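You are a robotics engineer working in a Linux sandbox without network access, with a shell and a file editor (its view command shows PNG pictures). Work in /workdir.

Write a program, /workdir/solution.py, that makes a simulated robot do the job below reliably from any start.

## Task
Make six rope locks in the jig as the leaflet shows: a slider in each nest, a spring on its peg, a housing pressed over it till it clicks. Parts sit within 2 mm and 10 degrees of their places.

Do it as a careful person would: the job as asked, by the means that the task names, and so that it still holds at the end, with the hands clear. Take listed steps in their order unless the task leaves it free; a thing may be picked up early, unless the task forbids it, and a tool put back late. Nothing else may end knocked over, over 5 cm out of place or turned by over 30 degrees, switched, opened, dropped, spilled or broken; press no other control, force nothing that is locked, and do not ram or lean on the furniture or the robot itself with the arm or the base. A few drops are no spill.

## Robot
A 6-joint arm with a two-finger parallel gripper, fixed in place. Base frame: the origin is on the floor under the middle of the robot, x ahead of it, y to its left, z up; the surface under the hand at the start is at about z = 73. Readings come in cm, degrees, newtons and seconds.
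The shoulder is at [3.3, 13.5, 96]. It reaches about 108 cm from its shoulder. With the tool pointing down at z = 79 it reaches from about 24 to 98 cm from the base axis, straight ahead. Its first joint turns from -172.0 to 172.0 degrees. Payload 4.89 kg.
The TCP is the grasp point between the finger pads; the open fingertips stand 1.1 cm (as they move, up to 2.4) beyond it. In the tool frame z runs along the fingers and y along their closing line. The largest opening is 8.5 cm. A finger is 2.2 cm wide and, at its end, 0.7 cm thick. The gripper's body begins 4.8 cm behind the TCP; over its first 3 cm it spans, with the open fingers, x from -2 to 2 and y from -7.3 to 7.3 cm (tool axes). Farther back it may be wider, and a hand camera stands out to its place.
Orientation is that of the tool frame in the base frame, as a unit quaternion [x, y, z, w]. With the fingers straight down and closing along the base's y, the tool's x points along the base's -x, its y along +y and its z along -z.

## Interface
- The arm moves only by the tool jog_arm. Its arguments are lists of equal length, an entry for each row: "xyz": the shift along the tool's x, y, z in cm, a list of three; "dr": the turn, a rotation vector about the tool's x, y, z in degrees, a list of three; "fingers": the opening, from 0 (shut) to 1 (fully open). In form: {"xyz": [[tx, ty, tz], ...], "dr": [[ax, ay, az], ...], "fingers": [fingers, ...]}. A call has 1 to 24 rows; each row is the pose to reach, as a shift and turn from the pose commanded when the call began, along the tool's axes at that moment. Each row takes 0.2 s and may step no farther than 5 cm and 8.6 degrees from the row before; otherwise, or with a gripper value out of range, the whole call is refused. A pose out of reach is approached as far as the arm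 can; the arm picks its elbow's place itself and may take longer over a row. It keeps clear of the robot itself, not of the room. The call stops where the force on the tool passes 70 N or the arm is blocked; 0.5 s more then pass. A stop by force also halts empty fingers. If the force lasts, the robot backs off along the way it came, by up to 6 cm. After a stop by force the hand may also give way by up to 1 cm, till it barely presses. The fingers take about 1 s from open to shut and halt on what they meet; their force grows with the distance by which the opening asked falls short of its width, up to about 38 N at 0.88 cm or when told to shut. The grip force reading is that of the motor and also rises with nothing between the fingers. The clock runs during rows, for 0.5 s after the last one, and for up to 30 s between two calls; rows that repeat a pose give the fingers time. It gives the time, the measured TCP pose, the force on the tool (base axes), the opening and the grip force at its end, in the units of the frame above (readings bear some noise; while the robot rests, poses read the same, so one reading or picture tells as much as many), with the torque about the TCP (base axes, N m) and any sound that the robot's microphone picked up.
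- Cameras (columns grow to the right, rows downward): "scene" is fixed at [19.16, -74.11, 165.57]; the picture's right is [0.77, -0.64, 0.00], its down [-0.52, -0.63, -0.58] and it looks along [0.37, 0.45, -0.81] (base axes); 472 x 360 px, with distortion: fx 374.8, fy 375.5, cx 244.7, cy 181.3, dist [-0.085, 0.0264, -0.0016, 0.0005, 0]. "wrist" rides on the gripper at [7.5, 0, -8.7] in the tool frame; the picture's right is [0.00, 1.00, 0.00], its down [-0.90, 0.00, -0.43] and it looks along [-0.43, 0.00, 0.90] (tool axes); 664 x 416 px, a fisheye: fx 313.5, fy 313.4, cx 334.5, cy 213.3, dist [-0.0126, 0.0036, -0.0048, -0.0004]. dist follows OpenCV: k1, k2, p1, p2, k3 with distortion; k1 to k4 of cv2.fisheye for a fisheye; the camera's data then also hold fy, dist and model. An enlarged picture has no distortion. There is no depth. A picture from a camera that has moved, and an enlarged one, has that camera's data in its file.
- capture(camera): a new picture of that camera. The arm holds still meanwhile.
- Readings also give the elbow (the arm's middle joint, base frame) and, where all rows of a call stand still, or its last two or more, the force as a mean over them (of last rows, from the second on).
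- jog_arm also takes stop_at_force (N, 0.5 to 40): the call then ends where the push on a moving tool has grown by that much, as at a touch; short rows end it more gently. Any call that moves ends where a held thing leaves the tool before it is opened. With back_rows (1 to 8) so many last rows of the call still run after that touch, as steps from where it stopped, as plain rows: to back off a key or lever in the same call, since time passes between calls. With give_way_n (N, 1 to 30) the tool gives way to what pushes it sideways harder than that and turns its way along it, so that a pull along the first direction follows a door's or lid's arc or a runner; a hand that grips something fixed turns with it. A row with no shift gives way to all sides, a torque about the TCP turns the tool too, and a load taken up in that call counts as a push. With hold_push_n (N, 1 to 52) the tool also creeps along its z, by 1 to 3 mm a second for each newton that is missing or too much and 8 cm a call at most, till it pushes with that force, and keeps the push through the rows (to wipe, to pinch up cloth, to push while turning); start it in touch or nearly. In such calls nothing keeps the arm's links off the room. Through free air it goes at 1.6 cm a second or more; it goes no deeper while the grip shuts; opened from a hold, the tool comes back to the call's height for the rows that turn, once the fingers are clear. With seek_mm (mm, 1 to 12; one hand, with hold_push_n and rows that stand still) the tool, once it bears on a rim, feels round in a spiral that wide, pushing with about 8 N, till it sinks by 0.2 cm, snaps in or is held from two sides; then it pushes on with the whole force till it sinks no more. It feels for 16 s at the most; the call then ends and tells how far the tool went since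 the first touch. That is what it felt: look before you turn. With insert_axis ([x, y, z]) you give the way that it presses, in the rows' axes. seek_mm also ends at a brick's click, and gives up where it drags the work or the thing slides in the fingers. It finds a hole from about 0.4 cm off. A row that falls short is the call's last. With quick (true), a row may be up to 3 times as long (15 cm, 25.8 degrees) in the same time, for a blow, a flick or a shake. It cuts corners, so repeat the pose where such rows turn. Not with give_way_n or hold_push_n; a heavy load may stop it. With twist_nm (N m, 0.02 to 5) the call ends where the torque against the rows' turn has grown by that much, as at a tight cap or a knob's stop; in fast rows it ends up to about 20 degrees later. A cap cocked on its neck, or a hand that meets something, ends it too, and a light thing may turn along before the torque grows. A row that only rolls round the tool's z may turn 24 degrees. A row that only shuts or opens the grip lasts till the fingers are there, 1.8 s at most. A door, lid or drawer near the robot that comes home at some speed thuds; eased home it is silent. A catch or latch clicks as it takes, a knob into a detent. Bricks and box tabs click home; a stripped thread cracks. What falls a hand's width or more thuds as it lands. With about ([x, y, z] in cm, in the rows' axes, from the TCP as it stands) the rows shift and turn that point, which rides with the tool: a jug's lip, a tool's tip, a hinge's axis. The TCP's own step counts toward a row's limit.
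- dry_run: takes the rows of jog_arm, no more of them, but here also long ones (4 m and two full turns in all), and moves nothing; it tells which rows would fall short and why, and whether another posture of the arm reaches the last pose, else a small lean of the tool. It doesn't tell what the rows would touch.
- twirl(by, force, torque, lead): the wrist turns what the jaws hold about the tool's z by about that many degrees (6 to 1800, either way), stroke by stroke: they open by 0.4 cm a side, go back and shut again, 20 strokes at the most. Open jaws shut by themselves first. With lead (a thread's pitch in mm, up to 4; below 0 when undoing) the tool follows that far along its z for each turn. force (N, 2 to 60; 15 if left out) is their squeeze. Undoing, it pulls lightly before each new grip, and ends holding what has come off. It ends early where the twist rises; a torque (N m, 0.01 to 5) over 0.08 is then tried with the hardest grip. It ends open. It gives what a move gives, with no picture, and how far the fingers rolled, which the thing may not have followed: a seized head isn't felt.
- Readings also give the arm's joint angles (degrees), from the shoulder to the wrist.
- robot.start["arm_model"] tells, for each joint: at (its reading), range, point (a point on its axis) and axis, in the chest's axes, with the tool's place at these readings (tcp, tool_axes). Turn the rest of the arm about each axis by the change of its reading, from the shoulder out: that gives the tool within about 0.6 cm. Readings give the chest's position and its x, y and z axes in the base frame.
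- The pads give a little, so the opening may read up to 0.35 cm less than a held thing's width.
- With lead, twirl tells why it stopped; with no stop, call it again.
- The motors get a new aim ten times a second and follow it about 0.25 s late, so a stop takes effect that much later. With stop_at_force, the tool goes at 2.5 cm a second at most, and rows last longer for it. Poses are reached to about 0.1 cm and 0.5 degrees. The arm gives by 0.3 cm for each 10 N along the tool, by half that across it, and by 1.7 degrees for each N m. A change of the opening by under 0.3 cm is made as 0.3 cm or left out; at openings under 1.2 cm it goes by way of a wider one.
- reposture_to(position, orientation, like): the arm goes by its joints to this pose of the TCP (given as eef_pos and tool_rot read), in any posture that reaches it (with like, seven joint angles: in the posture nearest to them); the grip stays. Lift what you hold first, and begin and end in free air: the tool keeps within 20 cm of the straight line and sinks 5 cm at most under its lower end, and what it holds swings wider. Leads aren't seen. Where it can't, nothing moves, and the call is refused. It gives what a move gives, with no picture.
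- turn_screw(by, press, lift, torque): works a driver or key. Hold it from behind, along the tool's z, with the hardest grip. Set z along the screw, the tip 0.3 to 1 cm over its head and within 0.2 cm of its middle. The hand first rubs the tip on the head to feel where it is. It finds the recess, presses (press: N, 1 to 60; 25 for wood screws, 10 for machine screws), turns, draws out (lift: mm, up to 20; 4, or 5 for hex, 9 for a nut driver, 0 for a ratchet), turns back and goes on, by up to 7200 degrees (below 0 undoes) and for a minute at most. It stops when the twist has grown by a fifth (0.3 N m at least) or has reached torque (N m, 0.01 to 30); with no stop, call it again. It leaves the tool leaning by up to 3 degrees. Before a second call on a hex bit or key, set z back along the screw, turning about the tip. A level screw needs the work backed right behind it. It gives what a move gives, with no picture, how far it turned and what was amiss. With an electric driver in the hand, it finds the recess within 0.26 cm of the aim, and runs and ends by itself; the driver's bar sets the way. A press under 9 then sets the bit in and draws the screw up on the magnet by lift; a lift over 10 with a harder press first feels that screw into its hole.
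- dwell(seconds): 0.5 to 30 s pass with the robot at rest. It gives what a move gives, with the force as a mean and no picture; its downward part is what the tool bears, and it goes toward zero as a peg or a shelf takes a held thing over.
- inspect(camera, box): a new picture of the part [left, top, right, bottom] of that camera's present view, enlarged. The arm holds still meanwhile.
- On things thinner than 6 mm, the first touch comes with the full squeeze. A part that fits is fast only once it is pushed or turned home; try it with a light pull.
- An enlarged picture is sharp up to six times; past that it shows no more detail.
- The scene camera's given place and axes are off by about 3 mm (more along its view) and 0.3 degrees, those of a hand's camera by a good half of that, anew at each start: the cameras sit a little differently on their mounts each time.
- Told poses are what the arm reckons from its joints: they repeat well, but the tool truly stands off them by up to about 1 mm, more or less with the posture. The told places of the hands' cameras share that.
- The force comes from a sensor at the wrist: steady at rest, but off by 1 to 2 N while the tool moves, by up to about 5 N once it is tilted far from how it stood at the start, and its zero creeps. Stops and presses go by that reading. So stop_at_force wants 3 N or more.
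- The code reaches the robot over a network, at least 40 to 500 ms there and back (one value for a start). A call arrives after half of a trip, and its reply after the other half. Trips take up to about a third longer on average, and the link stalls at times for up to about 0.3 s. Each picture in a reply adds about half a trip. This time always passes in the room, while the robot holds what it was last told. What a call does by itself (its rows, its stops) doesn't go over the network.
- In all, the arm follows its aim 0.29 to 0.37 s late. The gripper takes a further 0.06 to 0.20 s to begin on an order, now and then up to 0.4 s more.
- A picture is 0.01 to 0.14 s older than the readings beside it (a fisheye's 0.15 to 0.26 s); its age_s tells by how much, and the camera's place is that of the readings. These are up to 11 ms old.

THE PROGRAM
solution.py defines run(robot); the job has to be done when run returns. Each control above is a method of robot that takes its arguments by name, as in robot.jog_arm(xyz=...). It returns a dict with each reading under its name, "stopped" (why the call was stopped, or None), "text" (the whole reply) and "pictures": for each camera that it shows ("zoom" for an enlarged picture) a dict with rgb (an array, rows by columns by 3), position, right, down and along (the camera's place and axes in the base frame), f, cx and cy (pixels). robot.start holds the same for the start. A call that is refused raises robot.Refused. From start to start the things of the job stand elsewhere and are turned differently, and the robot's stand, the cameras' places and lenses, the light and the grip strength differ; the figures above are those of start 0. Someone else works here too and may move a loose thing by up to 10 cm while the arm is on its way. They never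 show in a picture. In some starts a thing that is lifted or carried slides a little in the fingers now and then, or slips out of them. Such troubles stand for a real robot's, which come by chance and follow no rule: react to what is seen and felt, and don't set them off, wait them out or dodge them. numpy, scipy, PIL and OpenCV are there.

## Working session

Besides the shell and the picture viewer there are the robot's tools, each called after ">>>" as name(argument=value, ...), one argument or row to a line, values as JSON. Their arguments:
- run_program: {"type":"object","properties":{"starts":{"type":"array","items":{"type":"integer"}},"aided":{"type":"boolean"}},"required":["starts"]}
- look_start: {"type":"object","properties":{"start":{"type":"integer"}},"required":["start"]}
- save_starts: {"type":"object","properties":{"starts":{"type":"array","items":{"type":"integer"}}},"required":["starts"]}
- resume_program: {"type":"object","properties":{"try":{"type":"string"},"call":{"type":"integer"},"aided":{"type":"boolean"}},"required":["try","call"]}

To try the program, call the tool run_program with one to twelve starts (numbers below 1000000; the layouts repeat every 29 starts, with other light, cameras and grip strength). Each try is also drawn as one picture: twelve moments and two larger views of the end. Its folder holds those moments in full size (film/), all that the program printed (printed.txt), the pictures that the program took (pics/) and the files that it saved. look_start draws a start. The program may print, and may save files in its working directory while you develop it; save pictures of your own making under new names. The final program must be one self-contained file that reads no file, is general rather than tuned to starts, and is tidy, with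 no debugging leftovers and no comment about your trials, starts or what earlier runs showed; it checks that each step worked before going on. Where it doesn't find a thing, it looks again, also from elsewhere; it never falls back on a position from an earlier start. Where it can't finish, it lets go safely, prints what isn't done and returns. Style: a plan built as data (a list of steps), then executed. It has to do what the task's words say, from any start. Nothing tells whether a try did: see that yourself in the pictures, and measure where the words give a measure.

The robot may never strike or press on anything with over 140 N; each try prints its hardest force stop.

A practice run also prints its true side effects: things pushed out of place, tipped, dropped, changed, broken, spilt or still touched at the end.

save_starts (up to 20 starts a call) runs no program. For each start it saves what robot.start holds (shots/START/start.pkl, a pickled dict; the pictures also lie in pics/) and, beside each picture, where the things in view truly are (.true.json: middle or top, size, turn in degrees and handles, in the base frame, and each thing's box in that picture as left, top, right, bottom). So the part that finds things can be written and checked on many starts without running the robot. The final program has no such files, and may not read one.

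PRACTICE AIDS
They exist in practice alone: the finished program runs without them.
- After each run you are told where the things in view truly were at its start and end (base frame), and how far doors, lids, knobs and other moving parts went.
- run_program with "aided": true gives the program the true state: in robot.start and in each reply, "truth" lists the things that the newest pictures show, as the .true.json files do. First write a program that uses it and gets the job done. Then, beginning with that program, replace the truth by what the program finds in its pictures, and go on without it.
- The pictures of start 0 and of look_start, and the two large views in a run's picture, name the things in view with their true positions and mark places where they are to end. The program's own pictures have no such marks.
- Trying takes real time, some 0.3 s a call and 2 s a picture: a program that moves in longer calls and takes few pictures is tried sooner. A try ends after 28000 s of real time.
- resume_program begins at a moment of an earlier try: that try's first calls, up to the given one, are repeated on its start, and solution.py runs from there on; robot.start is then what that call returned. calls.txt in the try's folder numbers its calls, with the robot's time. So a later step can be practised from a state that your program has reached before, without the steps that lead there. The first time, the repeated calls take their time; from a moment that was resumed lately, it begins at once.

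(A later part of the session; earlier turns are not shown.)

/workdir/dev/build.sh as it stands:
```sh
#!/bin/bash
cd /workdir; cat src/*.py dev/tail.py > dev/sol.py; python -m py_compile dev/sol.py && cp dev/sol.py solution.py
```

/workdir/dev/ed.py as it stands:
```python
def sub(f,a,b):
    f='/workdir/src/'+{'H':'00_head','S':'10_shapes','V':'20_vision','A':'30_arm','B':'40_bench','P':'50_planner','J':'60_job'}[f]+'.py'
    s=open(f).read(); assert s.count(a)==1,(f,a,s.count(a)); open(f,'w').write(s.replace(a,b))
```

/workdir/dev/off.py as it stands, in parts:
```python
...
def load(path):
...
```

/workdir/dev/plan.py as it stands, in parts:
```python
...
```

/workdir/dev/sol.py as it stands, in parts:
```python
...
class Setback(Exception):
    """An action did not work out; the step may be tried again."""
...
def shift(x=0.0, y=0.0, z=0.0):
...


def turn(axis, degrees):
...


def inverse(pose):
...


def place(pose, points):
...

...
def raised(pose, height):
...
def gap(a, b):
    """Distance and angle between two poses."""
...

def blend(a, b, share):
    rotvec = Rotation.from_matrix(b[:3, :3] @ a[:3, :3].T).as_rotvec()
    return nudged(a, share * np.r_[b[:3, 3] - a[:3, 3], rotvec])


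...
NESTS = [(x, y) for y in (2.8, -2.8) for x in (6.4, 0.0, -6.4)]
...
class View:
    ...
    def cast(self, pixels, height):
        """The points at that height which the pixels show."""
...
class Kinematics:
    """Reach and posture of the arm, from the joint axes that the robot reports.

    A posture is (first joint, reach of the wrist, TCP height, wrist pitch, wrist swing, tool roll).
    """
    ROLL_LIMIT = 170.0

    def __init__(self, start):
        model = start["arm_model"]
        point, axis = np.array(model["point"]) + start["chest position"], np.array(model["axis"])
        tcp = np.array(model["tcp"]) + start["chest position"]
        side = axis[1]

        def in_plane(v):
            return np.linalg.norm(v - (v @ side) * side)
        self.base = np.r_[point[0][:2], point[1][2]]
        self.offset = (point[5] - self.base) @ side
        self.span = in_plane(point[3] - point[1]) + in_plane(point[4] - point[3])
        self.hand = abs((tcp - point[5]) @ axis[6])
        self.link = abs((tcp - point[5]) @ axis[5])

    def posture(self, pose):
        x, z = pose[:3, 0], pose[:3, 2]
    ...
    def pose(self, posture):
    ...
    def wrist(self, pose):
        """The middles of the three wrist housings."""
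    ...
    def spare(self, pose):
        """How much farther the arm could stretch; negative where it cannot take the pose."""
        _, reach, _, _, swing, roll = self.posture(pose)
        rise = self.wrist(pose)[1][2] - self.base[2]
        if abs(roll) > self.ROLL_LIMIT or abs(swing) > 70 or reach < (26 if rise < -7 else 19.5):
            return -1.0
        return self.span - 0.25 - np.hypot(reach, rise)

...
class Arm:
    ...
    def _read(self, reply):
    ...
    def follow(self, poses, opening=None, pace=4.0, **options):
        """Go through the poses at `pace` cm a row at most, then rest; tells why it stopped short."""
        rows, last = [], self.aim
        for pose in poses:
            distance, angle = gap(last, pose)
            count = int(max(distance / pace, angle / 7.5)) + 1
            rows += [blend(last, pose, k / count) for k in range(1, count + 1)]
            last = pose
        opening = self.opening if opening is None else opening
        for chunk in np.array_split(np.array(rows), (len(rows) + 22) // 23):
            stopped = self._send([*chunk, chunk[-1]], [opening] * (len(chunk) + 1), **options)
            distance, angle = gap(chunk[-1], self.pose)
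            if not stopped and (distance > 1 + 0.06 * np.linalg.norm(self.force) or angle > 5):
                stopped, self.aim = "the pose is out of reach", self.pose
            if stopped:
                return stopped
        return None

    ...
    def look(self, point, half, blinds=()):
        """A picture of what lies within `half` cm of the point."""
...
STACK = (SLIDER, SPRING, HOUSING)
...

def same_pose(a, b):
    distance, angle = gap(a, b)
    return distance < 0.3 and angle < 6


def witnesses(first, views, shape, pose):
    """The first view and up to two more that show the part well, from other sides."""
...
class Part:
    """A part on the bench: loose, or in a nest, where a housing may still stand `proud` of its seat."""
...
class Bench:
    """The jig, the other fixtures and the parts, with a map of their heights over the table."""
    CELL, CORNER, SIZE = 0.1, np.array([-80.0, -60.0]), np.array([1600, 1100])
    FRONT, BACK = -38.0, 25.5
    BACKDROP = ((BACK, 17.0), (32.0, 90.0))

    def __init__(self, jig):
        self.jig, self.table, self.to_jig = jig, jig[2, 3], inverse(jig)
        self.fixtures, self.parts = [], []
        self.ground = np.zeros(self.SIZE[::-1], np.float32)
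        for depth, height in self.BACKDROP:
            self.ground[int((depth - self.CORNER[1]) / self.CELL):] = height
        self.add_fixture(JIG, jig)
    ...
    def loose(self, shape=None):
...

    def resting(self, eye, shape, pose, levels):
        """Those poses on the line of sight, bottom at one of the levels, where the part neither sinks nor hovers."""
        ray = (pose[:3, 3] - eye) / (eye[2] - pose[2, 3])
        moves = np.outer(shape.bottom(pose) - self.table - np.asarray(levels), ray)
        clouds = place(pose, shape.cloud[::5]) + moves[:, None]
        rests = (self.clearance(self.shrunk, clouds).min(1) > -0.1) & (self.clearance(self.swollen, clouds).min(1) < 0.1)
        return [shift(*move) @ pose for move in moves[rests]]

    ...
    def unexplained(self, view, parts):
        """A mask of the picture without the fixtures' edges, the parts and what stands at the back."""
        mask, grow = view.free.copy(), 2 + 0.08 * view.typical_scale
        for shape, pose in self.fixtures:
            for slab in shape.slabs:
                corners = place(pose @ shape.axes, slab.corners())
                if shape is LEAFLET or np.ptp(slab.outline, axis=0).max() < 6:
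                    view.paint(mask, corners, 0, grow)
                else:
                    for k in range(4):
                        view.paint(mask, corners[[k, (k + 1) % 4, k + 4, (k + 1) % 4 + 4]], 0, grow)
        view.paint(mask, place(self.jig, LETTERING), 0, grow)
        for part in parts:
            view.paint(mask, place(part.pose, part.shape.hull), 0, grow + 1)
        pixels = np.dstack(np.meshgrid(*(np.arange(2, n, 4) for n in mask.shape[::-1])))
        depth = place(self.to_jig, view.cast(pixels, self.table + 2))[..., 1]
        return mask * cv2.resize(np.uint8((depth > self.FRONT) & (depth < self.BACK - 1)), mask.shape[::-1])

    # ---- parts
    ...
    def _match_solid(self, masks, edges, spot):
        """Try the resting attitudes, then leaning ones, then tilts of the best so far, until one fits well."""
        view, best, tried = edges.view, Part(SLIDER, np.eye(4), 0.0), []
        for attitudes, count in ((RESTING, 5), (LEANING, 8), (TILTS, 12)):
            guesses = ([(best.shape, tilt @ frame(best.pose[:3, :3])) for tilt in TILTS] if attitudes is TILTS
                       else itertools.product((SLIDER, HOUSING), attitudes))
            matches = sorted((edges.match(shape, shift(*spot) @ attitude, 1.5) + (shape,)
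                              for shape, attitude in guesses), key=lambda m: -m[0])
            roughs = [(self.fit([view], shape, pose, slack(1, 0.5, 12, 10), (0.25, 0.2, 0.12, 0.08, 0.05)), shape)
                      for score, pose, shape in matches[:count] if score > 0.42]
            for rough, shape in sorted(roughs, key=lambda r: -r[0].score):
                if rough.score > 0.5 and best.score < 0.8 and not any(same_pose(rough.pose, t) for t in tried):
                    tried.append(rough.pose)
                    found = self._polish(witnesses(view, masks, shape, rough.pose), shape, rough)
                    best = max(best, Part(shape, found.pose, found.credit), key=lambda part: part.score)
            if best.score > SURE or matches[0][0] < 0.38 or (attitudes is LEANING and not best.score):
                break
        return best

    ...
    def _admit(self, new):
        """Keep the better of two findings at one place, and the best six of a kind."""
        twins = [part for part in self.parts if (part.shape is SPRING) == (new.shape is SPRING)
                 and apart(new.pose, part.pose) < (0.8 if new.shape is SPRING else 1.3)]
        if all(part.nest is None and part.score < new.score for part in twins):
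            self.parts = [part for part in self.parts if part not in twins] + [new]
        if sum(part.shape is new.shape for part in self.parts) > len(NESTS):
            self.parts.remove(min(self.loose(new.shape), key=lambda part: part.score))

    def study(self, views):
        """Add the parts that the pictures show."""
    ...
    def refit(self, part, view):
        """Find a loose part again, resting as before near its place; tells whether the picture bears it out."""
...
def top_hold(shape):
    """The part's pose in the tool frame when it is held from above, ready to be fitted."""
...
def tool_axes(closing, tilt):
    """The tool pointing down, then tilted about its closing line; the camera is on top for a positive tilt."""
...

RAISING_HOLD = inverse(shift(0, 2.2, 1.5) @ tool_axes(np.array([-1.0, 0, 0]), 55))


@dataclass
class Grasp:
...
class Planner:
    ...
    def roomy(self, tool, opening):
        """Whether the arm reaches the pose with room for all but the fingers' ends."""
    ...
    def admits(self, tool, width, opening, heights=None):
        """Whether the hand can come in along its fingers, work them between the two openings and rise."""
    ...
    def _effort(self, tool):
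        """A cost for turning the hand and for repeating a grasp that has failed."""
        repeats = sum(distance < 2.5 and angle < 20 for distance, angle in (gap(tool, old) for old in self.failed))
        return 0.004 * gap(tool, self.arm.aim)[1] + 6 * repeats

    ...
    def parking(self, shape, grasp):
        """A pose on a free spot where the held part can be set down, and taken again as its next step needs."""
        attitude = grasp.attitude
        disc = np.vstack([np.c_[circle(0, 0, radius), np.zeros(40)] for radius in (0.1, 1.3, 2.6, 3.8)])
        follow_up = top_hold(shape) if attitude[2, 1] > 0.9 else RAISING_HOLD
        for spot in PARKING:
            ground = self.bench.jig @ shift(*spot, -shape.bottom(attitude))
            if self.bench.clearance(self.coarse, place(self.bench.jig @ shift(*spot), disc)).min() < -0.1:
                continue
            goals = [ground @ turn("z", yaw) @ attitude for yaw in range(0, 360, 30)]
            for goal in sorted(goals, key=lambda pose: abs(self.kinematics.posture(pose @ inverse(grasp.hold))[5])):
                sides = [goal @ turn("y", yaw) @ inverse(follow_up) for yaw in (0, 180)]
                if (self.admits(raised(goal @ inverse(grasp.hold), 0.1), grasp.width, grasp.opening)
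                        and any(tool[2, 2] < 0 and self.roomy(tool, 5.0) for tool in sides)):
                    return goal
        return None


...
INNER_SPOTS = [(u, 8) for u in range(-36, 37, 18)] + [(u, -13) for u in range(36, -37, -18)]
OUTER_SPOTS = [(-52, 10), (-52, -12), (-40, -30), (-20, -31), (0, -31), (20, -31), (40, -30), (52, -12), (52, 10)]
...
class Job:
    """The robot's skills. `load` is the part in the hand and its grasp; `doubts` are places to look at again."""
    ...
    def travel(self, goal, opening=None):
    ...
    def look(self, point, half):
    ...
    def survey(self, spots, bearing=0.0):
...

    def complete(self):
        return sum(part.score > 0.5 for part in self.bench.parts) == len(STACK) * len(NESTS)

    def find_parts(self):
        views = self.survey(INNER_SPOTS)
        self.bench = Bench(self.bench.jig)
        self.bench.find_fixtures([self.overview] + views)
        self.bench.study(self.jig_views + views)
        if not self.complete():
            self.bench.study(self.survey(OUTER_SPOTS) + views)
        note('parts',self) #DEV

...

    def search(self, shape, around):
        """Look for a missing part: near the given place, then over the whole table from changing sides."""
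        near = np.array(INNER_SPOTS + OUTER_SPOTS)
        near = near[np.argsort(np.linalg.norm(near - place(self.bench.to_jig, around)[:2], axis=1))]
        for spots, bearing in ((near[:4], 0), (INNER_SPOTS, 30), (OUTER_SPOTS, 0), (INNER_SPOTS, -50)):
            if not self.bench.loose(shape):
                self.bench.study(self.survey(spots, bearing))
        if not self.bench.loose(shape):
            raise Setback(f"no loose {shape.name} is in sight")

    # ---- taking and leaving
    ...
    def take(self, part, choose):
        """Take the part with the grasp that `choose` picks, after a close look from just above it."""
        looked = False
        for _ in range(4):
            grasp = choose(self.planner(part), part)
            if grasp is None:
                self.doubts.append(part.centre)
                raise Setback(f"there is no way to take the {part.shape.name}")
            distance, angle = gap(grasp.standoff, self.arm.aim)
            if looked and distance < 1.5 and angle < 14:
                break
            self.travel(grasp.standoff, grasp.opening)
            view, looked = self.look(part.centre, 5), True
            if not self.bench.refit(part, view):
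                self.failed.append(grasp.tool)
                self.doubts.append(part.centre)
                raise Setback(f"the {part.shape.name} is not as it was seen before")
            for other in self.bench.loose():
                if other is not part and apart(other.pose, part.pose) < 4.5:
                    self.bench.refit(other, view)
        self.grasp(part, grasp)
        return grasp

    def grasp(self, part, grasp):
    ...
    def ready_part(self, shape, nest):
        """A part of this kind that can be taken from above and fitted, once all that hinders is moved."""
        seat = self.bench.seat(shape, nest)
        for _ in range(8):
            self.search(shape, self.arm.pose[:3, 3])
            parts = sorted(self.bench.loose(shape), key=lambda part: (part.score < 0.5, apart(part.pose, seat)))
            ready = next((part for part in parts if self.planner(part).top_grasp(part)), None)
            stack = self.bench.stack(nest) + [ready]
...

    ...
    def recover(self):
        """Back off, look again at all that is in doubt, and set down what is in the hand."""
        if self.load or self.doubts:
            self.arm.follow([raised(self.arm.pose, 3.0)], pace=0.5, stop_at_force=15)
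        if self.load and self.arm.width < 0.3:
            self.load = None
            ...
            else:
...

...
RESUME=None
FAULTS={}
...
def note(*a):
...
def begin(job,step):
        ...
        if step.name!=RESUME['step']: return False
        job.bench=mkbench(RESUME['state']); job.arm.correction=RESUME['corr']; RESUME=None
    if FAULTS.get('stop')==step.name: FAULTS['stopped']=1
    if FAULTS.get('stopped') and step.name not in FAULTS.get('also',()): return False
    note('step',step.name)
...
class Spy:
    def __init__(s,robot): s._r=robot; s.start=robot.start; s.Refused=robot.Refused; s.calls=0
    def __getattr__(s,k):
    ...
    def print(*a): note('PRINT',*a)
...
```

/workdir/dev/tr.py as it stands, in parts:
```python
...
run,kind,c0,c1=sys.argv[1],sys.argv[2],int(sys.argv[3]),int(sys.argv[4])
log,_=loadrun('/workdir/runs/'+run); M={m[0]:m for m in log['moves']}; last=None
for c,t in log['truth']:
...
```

View /workdir/dev/o.png

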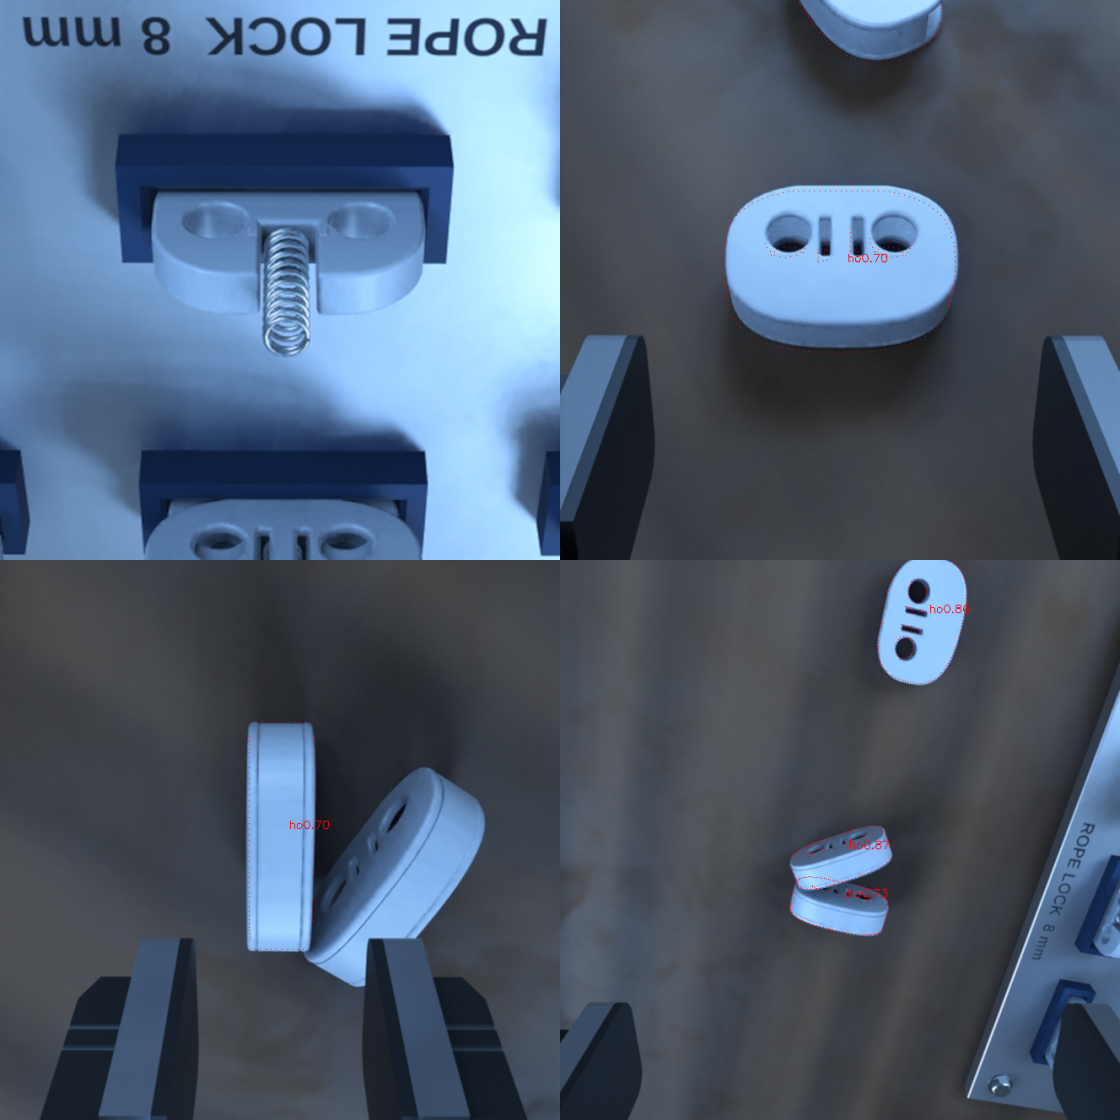

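```bash
cd /workdir/dev; python - <<'E'
from ed import sub
# reach
sub('A','''        self.link = abs((tcp - point[5]) @ axis[5])
''','''        self.link = abs((tcp - point[5]) @ axis[5])
        self.denied = []
''')
sub('A','''        _, reach, _, _, swing, roll = self.posture(pose)
        rise = self.wrist(pose)[1][2] - self.base[2]
        if abs(roll) > self.ROLL_LIMIT or abs(swing) > 70 or reach < (26 if rise < -7 else 19.5):
            return -1.0
''','''        first, reach, _, pitch, swing, roll = self.posture(pose)
        rise = self.wrist(pose)[1][2] - self.base[2]
        nearest = 29 if rise < -7 else 27 if abs(first) > 95 or pitch < -20 else 19.5
        if (abs(roll) > self.ROLL_LIMIT or abs(swing) > 70 or reach < nearest
                or any(same_pose(pose, other, 4, 20) for other in self.denied)):
            return -1.0
''')
sub('A','''    A posture is (first joint, reach of the wrist, TCP height, wrist pitch, wrist swing, tool roll).
''','''    A posture is (first joint, reach of the wrist, TCP height, wrist pitch, wrist swing, tool roll).
    `denied` lists poses that the arm has failed to take.
''')
sub('A','''                stopped, self.aim = "the pose is out of reach", self.pose
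''','''                stopped, self.aim = "the pose is out of reach", self.pose
                if np.linalg.norm(self.force) < 8:
                    self.kinematics.denied.append(chunk[-1])
''')
sub('B','''def same_pose(a, b):
    distance, angle = gap(a, b)
    return distance < 0.3 and angle < 6


''','')
sub('H','''def blend(a, b, share):''','''def same_pose(a, b, distance, angle):
    return all(np.less(gap(a, b), (distance, angle)))


def blend(a, b, share):''')
sub('B','same_pose(rough.pose, t)','same_pose(rough.pose, t, 0.3, 6)')
sub('P','''sum(distance < 2.5 and angle < 20 for distance, angle in (gap(tool, old) for old in self.failed))''','''sum(same_pose(tool, old, 2.5, 20) for old in self.failed)''')
sub('J','''            distance, angle = gap(grasp.standoff, self.arm.aim)
            if looked and distance < 1.5 and angle < 14:
''','''            if looked and same_pose(grasp.standoff, self.arm.aim, 1.5, 14):
''')
# table sides, surplus findings
sub('B','''    FRONT, BACK = -38.0, 25.5
''','''    FRONT, BACK, SIDE = -38.0, 25.5, 60.0
''')
sub('B','''        depth = place(self.to_jig, view.cast(pixels, self.table + 2))[..., 1]
        return mask * cv2.resize(np.uint8((depth > self.FRONT) & (depth < self.BACK - 1)), mask.shape[::-1])
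''','''        aside, depth, _ = np.moveaxis(place(self.to_jig, view.cast(pixels, self.table + 2)), -1, 0)
        on_table = (abs(aside) < self.SIDE) & (depth > self.FRONT) & (depth < self.BACK - 1)
        return mask * cv2.resize(np.uint8(on_table), mask.shape[::-1])
''')
sub('B','''        """Keep the better of two findings at one place, and the best six of a kind."""''','''        """Keep the better of two findings at one place, and drop a weak one that is one too many of its kind."""''')
sub('B','''        if sum(part.shape is new.shape for part in self.parts) > len(NESTS):
            self.parts.remove(min(self.loose(new.shape), key=lambda part: part.score))
''','''        weakest = min(self.loose(new.shape), key=lambda part: part.score, default=None)
        if self.count(new.shape) > len(NESTS) and weakest.score < 0.6:
            self.parts.remove(weakest)
''')
sub('B','''    def resting(self, eye, shape, pose, levels):''','''    def count(self, shape, least=0.0):
        return sum(part.shape is shape and part.score > least for part in self.parts)

    def complete(self, least=0.0):
        return all(self.count(shape, least) >= len(NESTS) for shape in STACK)

    def resting(self, eye, shape, pose, levels):''')
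sub('J','''    def complete(self):
        return sum(part.score > 0.5 for part in self.bench.parts) == len(STACK) * len(NESTS)

''','')
sub('J','if not self.complete():','if not self.bench.complete(0.5):')
sub('J','''    def search(self, shape, around):
        """Look for a missing part: near the given place, then over the whole table from changing sides."""
        near = np.array(INNER_SPOTS + OUTER_SPOTS)
        near = near[np.argsort(np.linalg.norm(near - place(self.bench.to_jig, around)[:2], axis=1))]
        for spots, bearing in ((near[:4], 0), (INNER_SPOTS, 30), (OUTER_SPOTS, 0), (INNER_SPOTS, -50)):
            if not self.bench.loose(shape):
                self.bench.study(self.survey(spots, bearing))
        if not self.bench.loose(shape):
            raise Setback(f"no loose {shape.name} is in sight")
''','''    def search(self, found, rounds):
        """Look for missing parts until `found` holds: near the hand, then over the whole table from changing sides."""
        near = np.array(INNER_SPOTS + OUTER_SPOTS)
        near = near[np.argsort(np.linalg.norm(near - place(self.bench.to_jig, self.arm.pose[:3, 3])[:2], axis=1))]
        for spots, bearing in ((near[:5], 0), (INNER_SPOTS, 30), (OUTER_SPOTS, 0), (INNER_SPOTS, -50))[:rounds]:
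            if not found():
                self.bench.study(self.survey(spots, bearing))
        return found()
''')
sub('J','''            self.search(shape, self.arm.pose[:3, 3])
''','''            if not self.search(lambda: self.bench.loose(shape), 4):
                raise Setback(f"no loose {shape.name} is in sight")
''')
sub('J','''        """Back off, look again at all that is in doubt, and set down what is in the hand."""
        if self.load or self.doubts:
            self.arm.follow([raised(self.arm.pose, 3.0)], pace=0.5, stop_at_force=15)
''','''        """Back off, look again at all that is in doubt, set down what is in the hand and find what has gone astray."""
        if not self.load and not self.doubts:
            return
        self.arm.follow([raised(self.arm.pose, 3.0)], pace=0.5, stop_at_force=15)
''')
sub('J','''                self.doubts.append(part.centre)

    def withdraw''','''                self.doubts.append(part.centre)
        self.search(self.bench.complete, 2)

    def withdraw''')
# parking
sub('P','''RAISING_HOLD = inverse(shift(0, 2.2, 1.5) @ tool_axes(np.array([-1.0, 0, 0]), 55))


''','')
sub('P','''        attitude = grasp.attitude
        disc''','''        attitude, origin = grasp.attitude, grasp.tool @ grasp.hold
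        disc''')
sub('P','''        follow_up = top_hold(shape) if attitude[2, 1] > 0.9 else RAISING_HOLD
''','''        upright = attitude[2, 1] > 0.9
        follow_up = self.top_grasp if upright else self.raising_grasp
''')
sub('P','''                sides = [goal @ turn("y", yaw) @ inverse(follow_up) for yaw in (0, 180)]
                if (self.admits(raised(goal @ inverse(grasp.hold), 0.1), grasp.width, grasp.opening)
                        and any(tool[2, 2] < 0 and self.roomy(tool, 5.0) for tool in sides)):
''','''                if ((upright or not same_pose(goal, origin, 2, 20))
                        and self.admits(raised(goal @ inverse(grasp.hold), 0.1), grasp.width, grasp.opening)
                        and follow_up(Part(shape, goal))):
''')
E
bash build.sh; python plan.py 021_start12:100 021_start12:16 021_start4:16 021_start4:18 021_start13:16 021_start10:16 021_start5:16 021_start14:25 021_start9:16
```

```text
021_start12:100 1s ho90:t-0>0F w4.2/5.2 | ho90:t0>0F w4.2/5.2 | ho90:t-0>0F w4.2/5.2
021_start12:16 3s ho90:t-35>55U w4.2/5.2 | sl90:t0>0F w3.7/4.7 | ho90:t-35>55U w4.2/5.2 | ho113:t-25>-2F w4.2/5.2 | ho90:t-35>55U w4.2/5.2 | sl0:t-35>-35U w3.6/4.6 | sl0:t-15>-15U w3.6/4.6 | ho90:t-35>55U w4.2/5.2 | ho90:t0>-0F w4.2/5.2 | sp0:NONE | sp0:t-35>-35U w0.6/1.6 | sp0:t-35>-35U w0.6/1.6
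021_start4:16 5s ho90:t0>0F w2.8/3.8 | ho90:t0>0F w4.1/5.1 | ho90:t-0>0F w3.9/4.9 | ho90:t-35>55U w4.2/5.2 | ho90:t-35>55U w4.2/5.2 | sl0:t-25>-25U w0.7/1.7 | ho90:t0>0F w4.2/5.2 | sp0:t-15>-15U w0.6/1.6
021_start4:18 3s ho90:t0>0F w2.8/3.8 | ho90:t-0>0F w3.9/4.9 | ho90:t-35>55U w4.2/5.2 | ho90:t-35>55U w4.2/5.2 | sl0:t-25>-25U w0.7/1.7 | ho90:t0>0F w4.2/5.2 | sp0:t-15>-15U w0.6/1.6 | ho90:t55>-35U w4.2/5.2
021_start13:16 6s sl90:t-0>0F w3.6/4.3 | ho90:t-0>0F w2.8/3.8 | ho75:t-15>60U w4.2/5.2 | ho90:t15>15F w4.2/5.2 | sl90:t0>0F w3.6/4.6 | ho90:t-35>55U w4.2/5.2 | ho90:t0>0F w4.2/5.2 | ho90:t55>-35U w4.2/5.2 | sp0:t-15>-15U w0.6/1.6 | sp0:t-15>-15U w0.6/1.6 | sp0:t-15>-15U w0.6/1.6
021_start10:16 4s ho90:t0>0F w4.2/5.2 | ho90:t-35>55U w4.2/5.2 | ho90:t-35>55U w4.2/5.2 | ho90:t0>0F w4.1/5.1 | ho90:t0>0F w4.2/5.2 | sl0:t-15>-15U w0.7/1.7 | ho90:t-35>55U w4.2/5.2 | sp0:t-15>-15U w0.6/1.6 | sp0:t-25>-25U w0.6/1.6
021_start5:16 4s ho90:t-15>-15F w4.2/5.2 | sl90:t0>0F w3.7/4.7 | ho90:t-35>55U w4.2/5.2 | ho90:t-35>55U w4.2/5.2 | sl0:t-35>-35U w0.7/1.7 | ho90:t55>-35U w4.2/5.2 | ho90:t0>0F w4.2/5.2 | ho90:t-0>0F w4.2/5.2 | sp0:t-15>-15U w0.6/1.6 | sp0:t-15>-15U w0.6/1.6
021_start14:25 2s ho90:t-35>55U w4.2/5.2 | ho90:t-35>55U w4.2/5.2 | ho90:t-35>55U w4.2/5.2 | ho90:t-35>55U w4.2/5.2 | ho90:t-0>0F w4.2/5.2 | sp0:t-15>-15U w0.6/1.6 | sp0:t-15>-15U w0.6/1.6 | sl128:t25>-31F w3.7/4.7 | ho90:t-0>0F w4.2/5.2
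021_start9:16 2s ho90:t-35>55U w4.2/5.2 | ho90:t-35>55U w4.2/5.2 | ho90:t0>0F w4.2/5.2 | ho90:t-35>55U w4.2/5.2 | ho90:t-35>55U w4.2/5.2 | ho90:t-35>55U w4.2/5.2 | sp0:t15>15U w0.6/1.6 | sp0:t-25>-25U w0.6/1.6
```

```bash
cd /workdir/dev; python - <<'E'
from ed import sub
sub('J','''        self.search(self.bench.complete, 2)
''','''        if self.bench.parts:
            self.search(self.bench.complete, 2)
''')
sub('J','''            self.travel(grasp.standoff, grasp.opening)
            view, looked = self.look(part.centre, 5), True
            if not self.bench.refit(part, view):
                self.failed.append(grasp.tool)
                self.doubts.append(part.centre)
                raise Setback(f"the {part.shape.name} is not as it was seen before")
''','''            self.failed.append(grasp.tool)
            self.travel(grasp.standoff, grasp.opening)
            view, looked = self.look(part.centre, 5), True
            if not self.bench.refit(part, view):
                self.doubts.append(part.centre)
                raise Setback(f"the {part.shape.name} is not as it was seen before")
            self.failed.pop()
''')
s=open('tail.py').read()
s=s.replace("job.arm.correction=RESUME['corr']; RESUME=None","""job.arm.correction=RESUME['corr']; RESUME=None
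        job.arm._read(JOB[0]._r.dwell(seconds=0.5)); job.arm.aim=job.arm.pose; job.arm.opening=job.arm.width
        if 'script' in FAULTS: FAULTS['script'](job)""")
s=s.replace("s.start=robot.start;","s.start=RESUME['start'] if RESUME else robot.start;")
open('tail.py','w').write(s)
E
cat > inject.py <<'E'
"""inject.py run 'step' [extra.py] : writes solution.py that resumes at that step; prints the call"""
import sys,pickle,base64,numpy as np,subprocess
subprocess.run(['bash','/workdir/dev/build.sh'])
run,step=sys.argv[1:3]
log=pickle.load(open(f'/workdir/runs/{run}/log.pkl','rb'))
st=[s for s in log['states'] if s['step']==step][0]
start=pickle.load(open(f"/workdir/shots/{int(run.split('start')[1])%29}/start.pkl",'rb'))
start={k:v for k,v in start.items() if k!='truth'}
sh={k:p['rgb'].shape for k,p in start['pictures'].items()}
for p in start['pictures'].values(): p['rgb']=None
code=f"RESUME=pickle.loads(base64.b64decode({base64.b64encode(pickle.dumps(dict(st,start=start)))!r}))\nfor k,v in {sh}.items(): RESUME['start']['pictures'][k]['rgb']=np.zeros(v,np.uint8)\n"
if len(sys.argv)>3: code+=open(sys.argv[3]).read()
s=open('/workdir/dev/sol.py').read().replace('#INJECT',code)
open('/workdir/solution.py','w').write(s); print('call',st['call'])
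E
cat > f1.py <<'E'
FAULTS.update(stop='fit housing 1')
E
python inject.py 020_start5 'fit spring 6' f1.py; awk '/step fit spring 6/,/step fit housing 1/' ../runs/020_start5/notes.txt | cut -c1-130 | head -8; python tr.py 020_start5 spring 250 400 | tail -12
```

```text
call 376
 745s c376 v90 step fit spring 6
 745s c376 v90 PRINT fit spring 6: there is no way to take the spring
 753s c381 v92 PRINT fit spring 6: there is no way to take the spring
 762s c386 v94 PRINT fit spring 6: there is no way to take the spring
 770s c391 v96 PRINT fit spring 6: there is no way to take the spring
 778s c396 v98 PRINT fit spring 6: there is no way to take the spring
 786s c401 v100 PRINT fit spring 6: there is no way to take the spring
 794s c406 v102 PRINT fit spring 6: there is no way to take the spring
346 [((60.3, -35.4, 78.1), -63.0, 1)] (array([ 60.23, -35.36,  80.91]), 0.6, '')
347 [((60.3, -35.4, 76.4), -63.0, 1)] (array([ 60.2 , -35.31,  79.26]), 0.6, '')
355 [((76.1, -64.6, 74.1), 18.0, 0)] (array([ 76.  , -64.55,  75.87]), 0.6, '')
356 [((76.1, -64.6, 77.1), 18.0, 0)] (array([ 76.03, -64.52,  78.88]), 0.6, '')
357 [((48.0, -29.0, 77.1), -48.0, 0)] (array([ 47.91, -28.88,  78.92]), 0.6, '')
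358 [((48.0, -29.0, 74.8), -48.0, 0)] (array([ 47.93, -28.9 ,  76.6 ]), 0.6, '')
359 [((48.0, -29.0, 74.0), -48.0, 0)] (array([ 47.93, -28.9 ,  75.89]), 0.6, 'stopped in row 8: the force on the tool chan')
367 [((48.0, -29.0, 77.0), -47.0, 0)] (array([ 47.98, -28.97,  79.81]), 0.55, '')
368 [((63.2, -29.0, 79.7), 13.0, 0)] (array([ 63.2 , -28.93,  82.46]), 0.55, '')
371 [((60.1, -28.9, 79.7), 13.0, 0)] False
372 [((60.1, -28.9, 78.1), 13.0, 0)] (array([ 60.11, -28.87,  80.89]), 0.55, '')
373 [((60.2, -28.9, 76.4), 13.0, 0)] (array([ 60.22, -28.88,  79.21]), 0.55, '')
```

>>> resume_program(
  try="020_start5",
  call=376,
  aided=true,
)

```text
start 5: the program ran to its end; ended at 1038 s after 61 calls; force stops 0; side effects: none; picture: runs/024_start5/film.png
truly, at the start (base frame, cm): rope lock slider middle [51.8, -25.0, 74.3], turned 113.0 degrees; rope lock spring middle [55.2, -60.6, 74.0], turned 91.0 degrees; rope lock slider middle [70.5, -35.0, 73.3], turned -116.0 degrees; rope lock slider middle [79.2, -69.6, 74.3], turned 98.0 degrees; rope lock slider middle [46.3, -28.4, 74.3], turned -13.0 degrees; rope lock slider middle [75.3, -41.1, 74.3], turned 160.0 degrees; rope lock spring middle [50.5, -67.9, 74.0], turned 42.0 degrees; rope lock slider middle [78.1, -53.5, 74.3], turned -35.0 degrees; rope lock housing middle [44.7, -21.3, 73.6], turned -80.0 degrees; rope lock housing middle [43.7, -0.5, 73.6], turned -136.0 degrees; rope lock housing middle [59.8, 4.5, 73.6], turned 25.0 degrees; rope lock housing middle [75.9, -33.5, 73.6], turned 47.0 degrees; rope lock housing middle [62.4, -20.2, 74.6], turned -83.0 degrees; rope lock housing middle [45.1, -11.6, 73.6], turned -8.0 degrees; housing rack middle [63.0, -6.5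, 73.9], turned -90.0 degrees; slider rack middle [63.0, -51.5, 73.9], turned -90.0 degrees
truly, at the end (base frame, cm): rope lock slider middle [65.8, -29.0, 75.3], turned 90.0 degrees; rope lock spring middle [65.8, -29.0, 76.4], turned 90.0 degrees; rope lock slider middle [60.2, -22.6, 75.3], turned 90.0 degrees; rope lock spring middle [60.2, -22.6, 76.4], turned 34.0 degrees; rope lock slider middle [60.2, -28.9, 75.3], turned -90.0 degrees; rope lock spring middle [60.3, -35.4, 76.4], turned -63.0 degrees; rope lock slider middle [65.8, -22.7, 75.3], turned -90.0 degrees; rope lock spring middle [60.2, -28.9, 76.4], turned 13.0 degrees; rope lock slider middle [65.8, -35.4, 75.3], turned 90.0 degrees; rope lock spring middle [65.8, -22.6, 76.4], turned 42.0 degrees; rope lock slider middle [60.2, -35.4, 75.3], turned -90.0 degrees; rope lock spring middle [65.8, -35.3, 76.4], turned 8.0 degrees; rope lock housing middle [44.7, -21.3, 73.6], turned -80.0 degrees; rope lock housing middle [43.7, -0.5, 73.6], turned -136.0 degrees; rope lock housing middle [59.8, 4.5, 73.6], turned 25.0 degrees; rope lock housing middle [75.9, -33.5, 73.6], turned 47.0 degrees
1 setbacks;  117s c60 v9 PRINT Not fitted: housing 1, housing 2, housing 3, housing 4, housing 5, housing 6
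```

```bash
cd /workdir/dev; cut -c1-150 ../runs/024_start5/notes.txt; python tr.py 024_start5 spring 0 70
```

```text
   1s c0 v-1 step fit spring 6
   6s c2 v0 refit spring 0.70 1.00 0.08
  10s c5 v0 grip spring 0.60 0.59 [-0.04 0.01 0.15]
  21s c9 v0 set spring -0.00
  27s c13 v1 refit spring 0.69 1.00 0.18
  31s c16 v1 grip spring 0.60 0.59 [-0.11 0.03 0.06]
  37s c18 v1 PRINT fit spring 6: the move ended early: stopped in row 15: the held thing left the tool; the commanded pose is now the measured one
  52s c25 v4 refit spring 0.69 1.00 0.04
  57s c28 v4 grip spring 0.55 0.59 [0.02 -0.05 0.12]
  67s c32 v4 set spring -0.00
  73s c36 v5 refit spring 0.70 1.00 0.07
  77s c39 v5 grip spring 0.60 0.59 [-0.14 0.04 0.04]
  89s c43 v5 set spring -0.08
  93s c47 v6 refit spring 0.87 1.00 0.02
  97s c50 v6 grip spring 0.60 0.60 [0.01 0.03 -0.02]
 105s c53 v7 seat spring 0.84 0.67 [0.01 0.00 0.00]
 108s c55 v8 hold spring 0.43 0.44 [0.06 0.10 0.00]
 113s c57 v8 ins spring 0.00 0.00 -0.02 [0.02 0.00] [0.20 -0.10 2.50]
 117s c60 v9 coil 1.00
 117s c60 v9 PRINT Not fitted: housing 1, housing 2, housing 3, housing 4, housing 5, housing 6Traceback (most recent call last):
  File "/workdir/dev/tr.py", line 8, in <module>
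    new=[x for x in s if x[0] not in seen]
                                     ^^^^
NameError: name 'seen' is not defined
```

```bash
cd /workdir/dev; sed -i 's/last=None$/last=None; seen=set()/' tr.py; cat > f2.py <<'E'
FAULTS.update(stop='fit housing 3')
_ph=Job.press_home; _n=[0]
def _press(self,tool):
    _n[0]+=1
    if _n[0] in (1,3): note('SKIP press'); return False
    return _ph(self,tool)
Job.press_home=_press
E
python inject.py 021_start9 'fit housing 1' f2.py
```

```text
call 258
```

>>> resume_program(
  try="021_start9",
  call=258,
  aided=true,
)

```text
start 9: the program ran to its end; ended at 752 s after 71 calls; force stops 0; side effects: none; picture: runs/025_start9/film.png
truly, at the start (base frame, cm): rope lock slider middle [55.2, -34.4, 74.3], turned 100.0 degrees; rope lock slider middle [68.6, -32.0, 75.3], turned -141.0 degrees; rope lock slider middle [50.2, -68.1, 74.3], turned -94.0 degrees; rope lock slider middle [51.1, -46.6, 74.3], turned 73.0 degrees; rope lock slider middle [54.1, -26.0, 74.3], turned -41.0 degrees; rope lock slider middle [50.3, -37.6, 74.3], turned -154.0 degrees; rope lock housing middle [42.6, -21.3, 73.6], turned -71.0 degrees; rope lock housing middle [72.9, -17.5, 73.6], turned 133.0 degrees; rope lock housing middle [61.0, 7.5, 73.6], turned -69.0 degrees; rope lock housing middle [74.3, -10.3, 73.6], turned -112.0 degrees; rope lock housing middle [73.6, -24.5, 73.6], turned -113.0 degrees; rope lock housing middle [46.2, -30.9, 73.6], turned -109.0 degrees
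truly, at the end (base frame, cm): rope lock slider middle [60.2, -29.1, 75.3], turned 90.0 degrees; rope lock spring middle [65.8, -22.7, 76.4], turned -141.0 degrees; rope lock slider middle [65.8, -22.6, 75.3], turned 90.0 degrees; rope lock spring middle [60.1, -35.3, 76.4], turned 148.0 degrees; rope lock slider middle [60.2, -22.6, 75.3], turned -90.0 degrees; rope lock spring middle [60.2, -22.6, 76.4], turned 31.0 degrees; rope lock slider middle [60.2, -35.4, 75.3], turned 90.0 degrees; rope lock slider middle [65.8, -29.1, 75.3], turned -90.0 degrees; rope lock spring middle [60.2, -29.0, 76.4], turned 12.0 degrees; rope lock housing middle [42.6, -21.3, 73.6], turned -71.0 degrees; rope lock housing middle [72.9, -17.5, 73.6], turned 133.0 degrees; rope lock housing middle [61.0, 7.5, 73.6], turned -69.0 degrees; rope lock housing middle [65.8, -29.1, 76.3], turned 90.0 degrees; rope lock housing middle [73.6, -24.5, 73.6], turned -113.0 degrees; rope lock housing middle [65.8, -35.4, 76.3], turned -90.0 degrees; rope lock leaflet middle [89.1, -28.5, 86.3], turned -88.0 degrees
0 setbacks;  120s c70 v7 PRINT Not fitted: housing 3, housing 4, housing 5, housing 6
```

```bash
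cd /workdir/dev; cut -c1-150 ../runs/025_start9/notes.txt; bash build.sh
```

```text
   1s c0 v-1 step fit housing 1
   4s c2 v0 refit housing 0.98 1.00 0.09
   8s c5 v0 grip housing 4.17 4.20 [-0.05 0.04 -0.00]
  18s c9 v0 set housing 0.06
  23s c13 v1 refit housing 0.97 1.00 0.05
  27s c16 v1 grip housing 1.12 1.11 [-0.03 -0.07 -0.00]
  32s c19 v2 seat housing 0.91 0.94 [-0.00 0.00 -0.02]
  32s c19 v2 coil 1.00
  35s c21 v3 hold housing 0.97 0.97 [-0.06 0.05 -0.00]
  41s c23 v3 ins housing 0.00 0.00 0.14 [0.05 -0.02] [-0.60 0.60 5.20]
  41s c23 v3 SKIP press
  58s c33 v3 press 26.10 -0.12 True
  62s c35 v3 step fit housing 2
  66s c37 v4 refit housing 0.95 1.00 0.07
  70s c40 v4 grip housing 4.17 4.20 [-0.02 -0.02 0.05]
  81s c44 v4 set housing -0.04
  87s c49 v5 refit housing 0.97 1.00 0.12
  90s c52 v5 grip housing 1.12 1.11 [-0.01 0.03 -0.00]
  98s c56 v6 seat housing 0.93 0.94 [0.01 0.00 -0.02]
  98s c56 v6 coil 1.00
 101s c58 v7 hold housing 0.74 0.74 [0.03 -0.01 0.00]
 105s c60 v7 ins housing 0.00 0.00 0.41 [-0.05 -0.03] [0.40 0.00 0.60]
 105s c60 v7 SKIP press
 117s c68 v7 press 14.30 -0.14 True
 120s c70 v7 PRINT Not fitted: housing 3, housing 4, housing 5, housing 6
```

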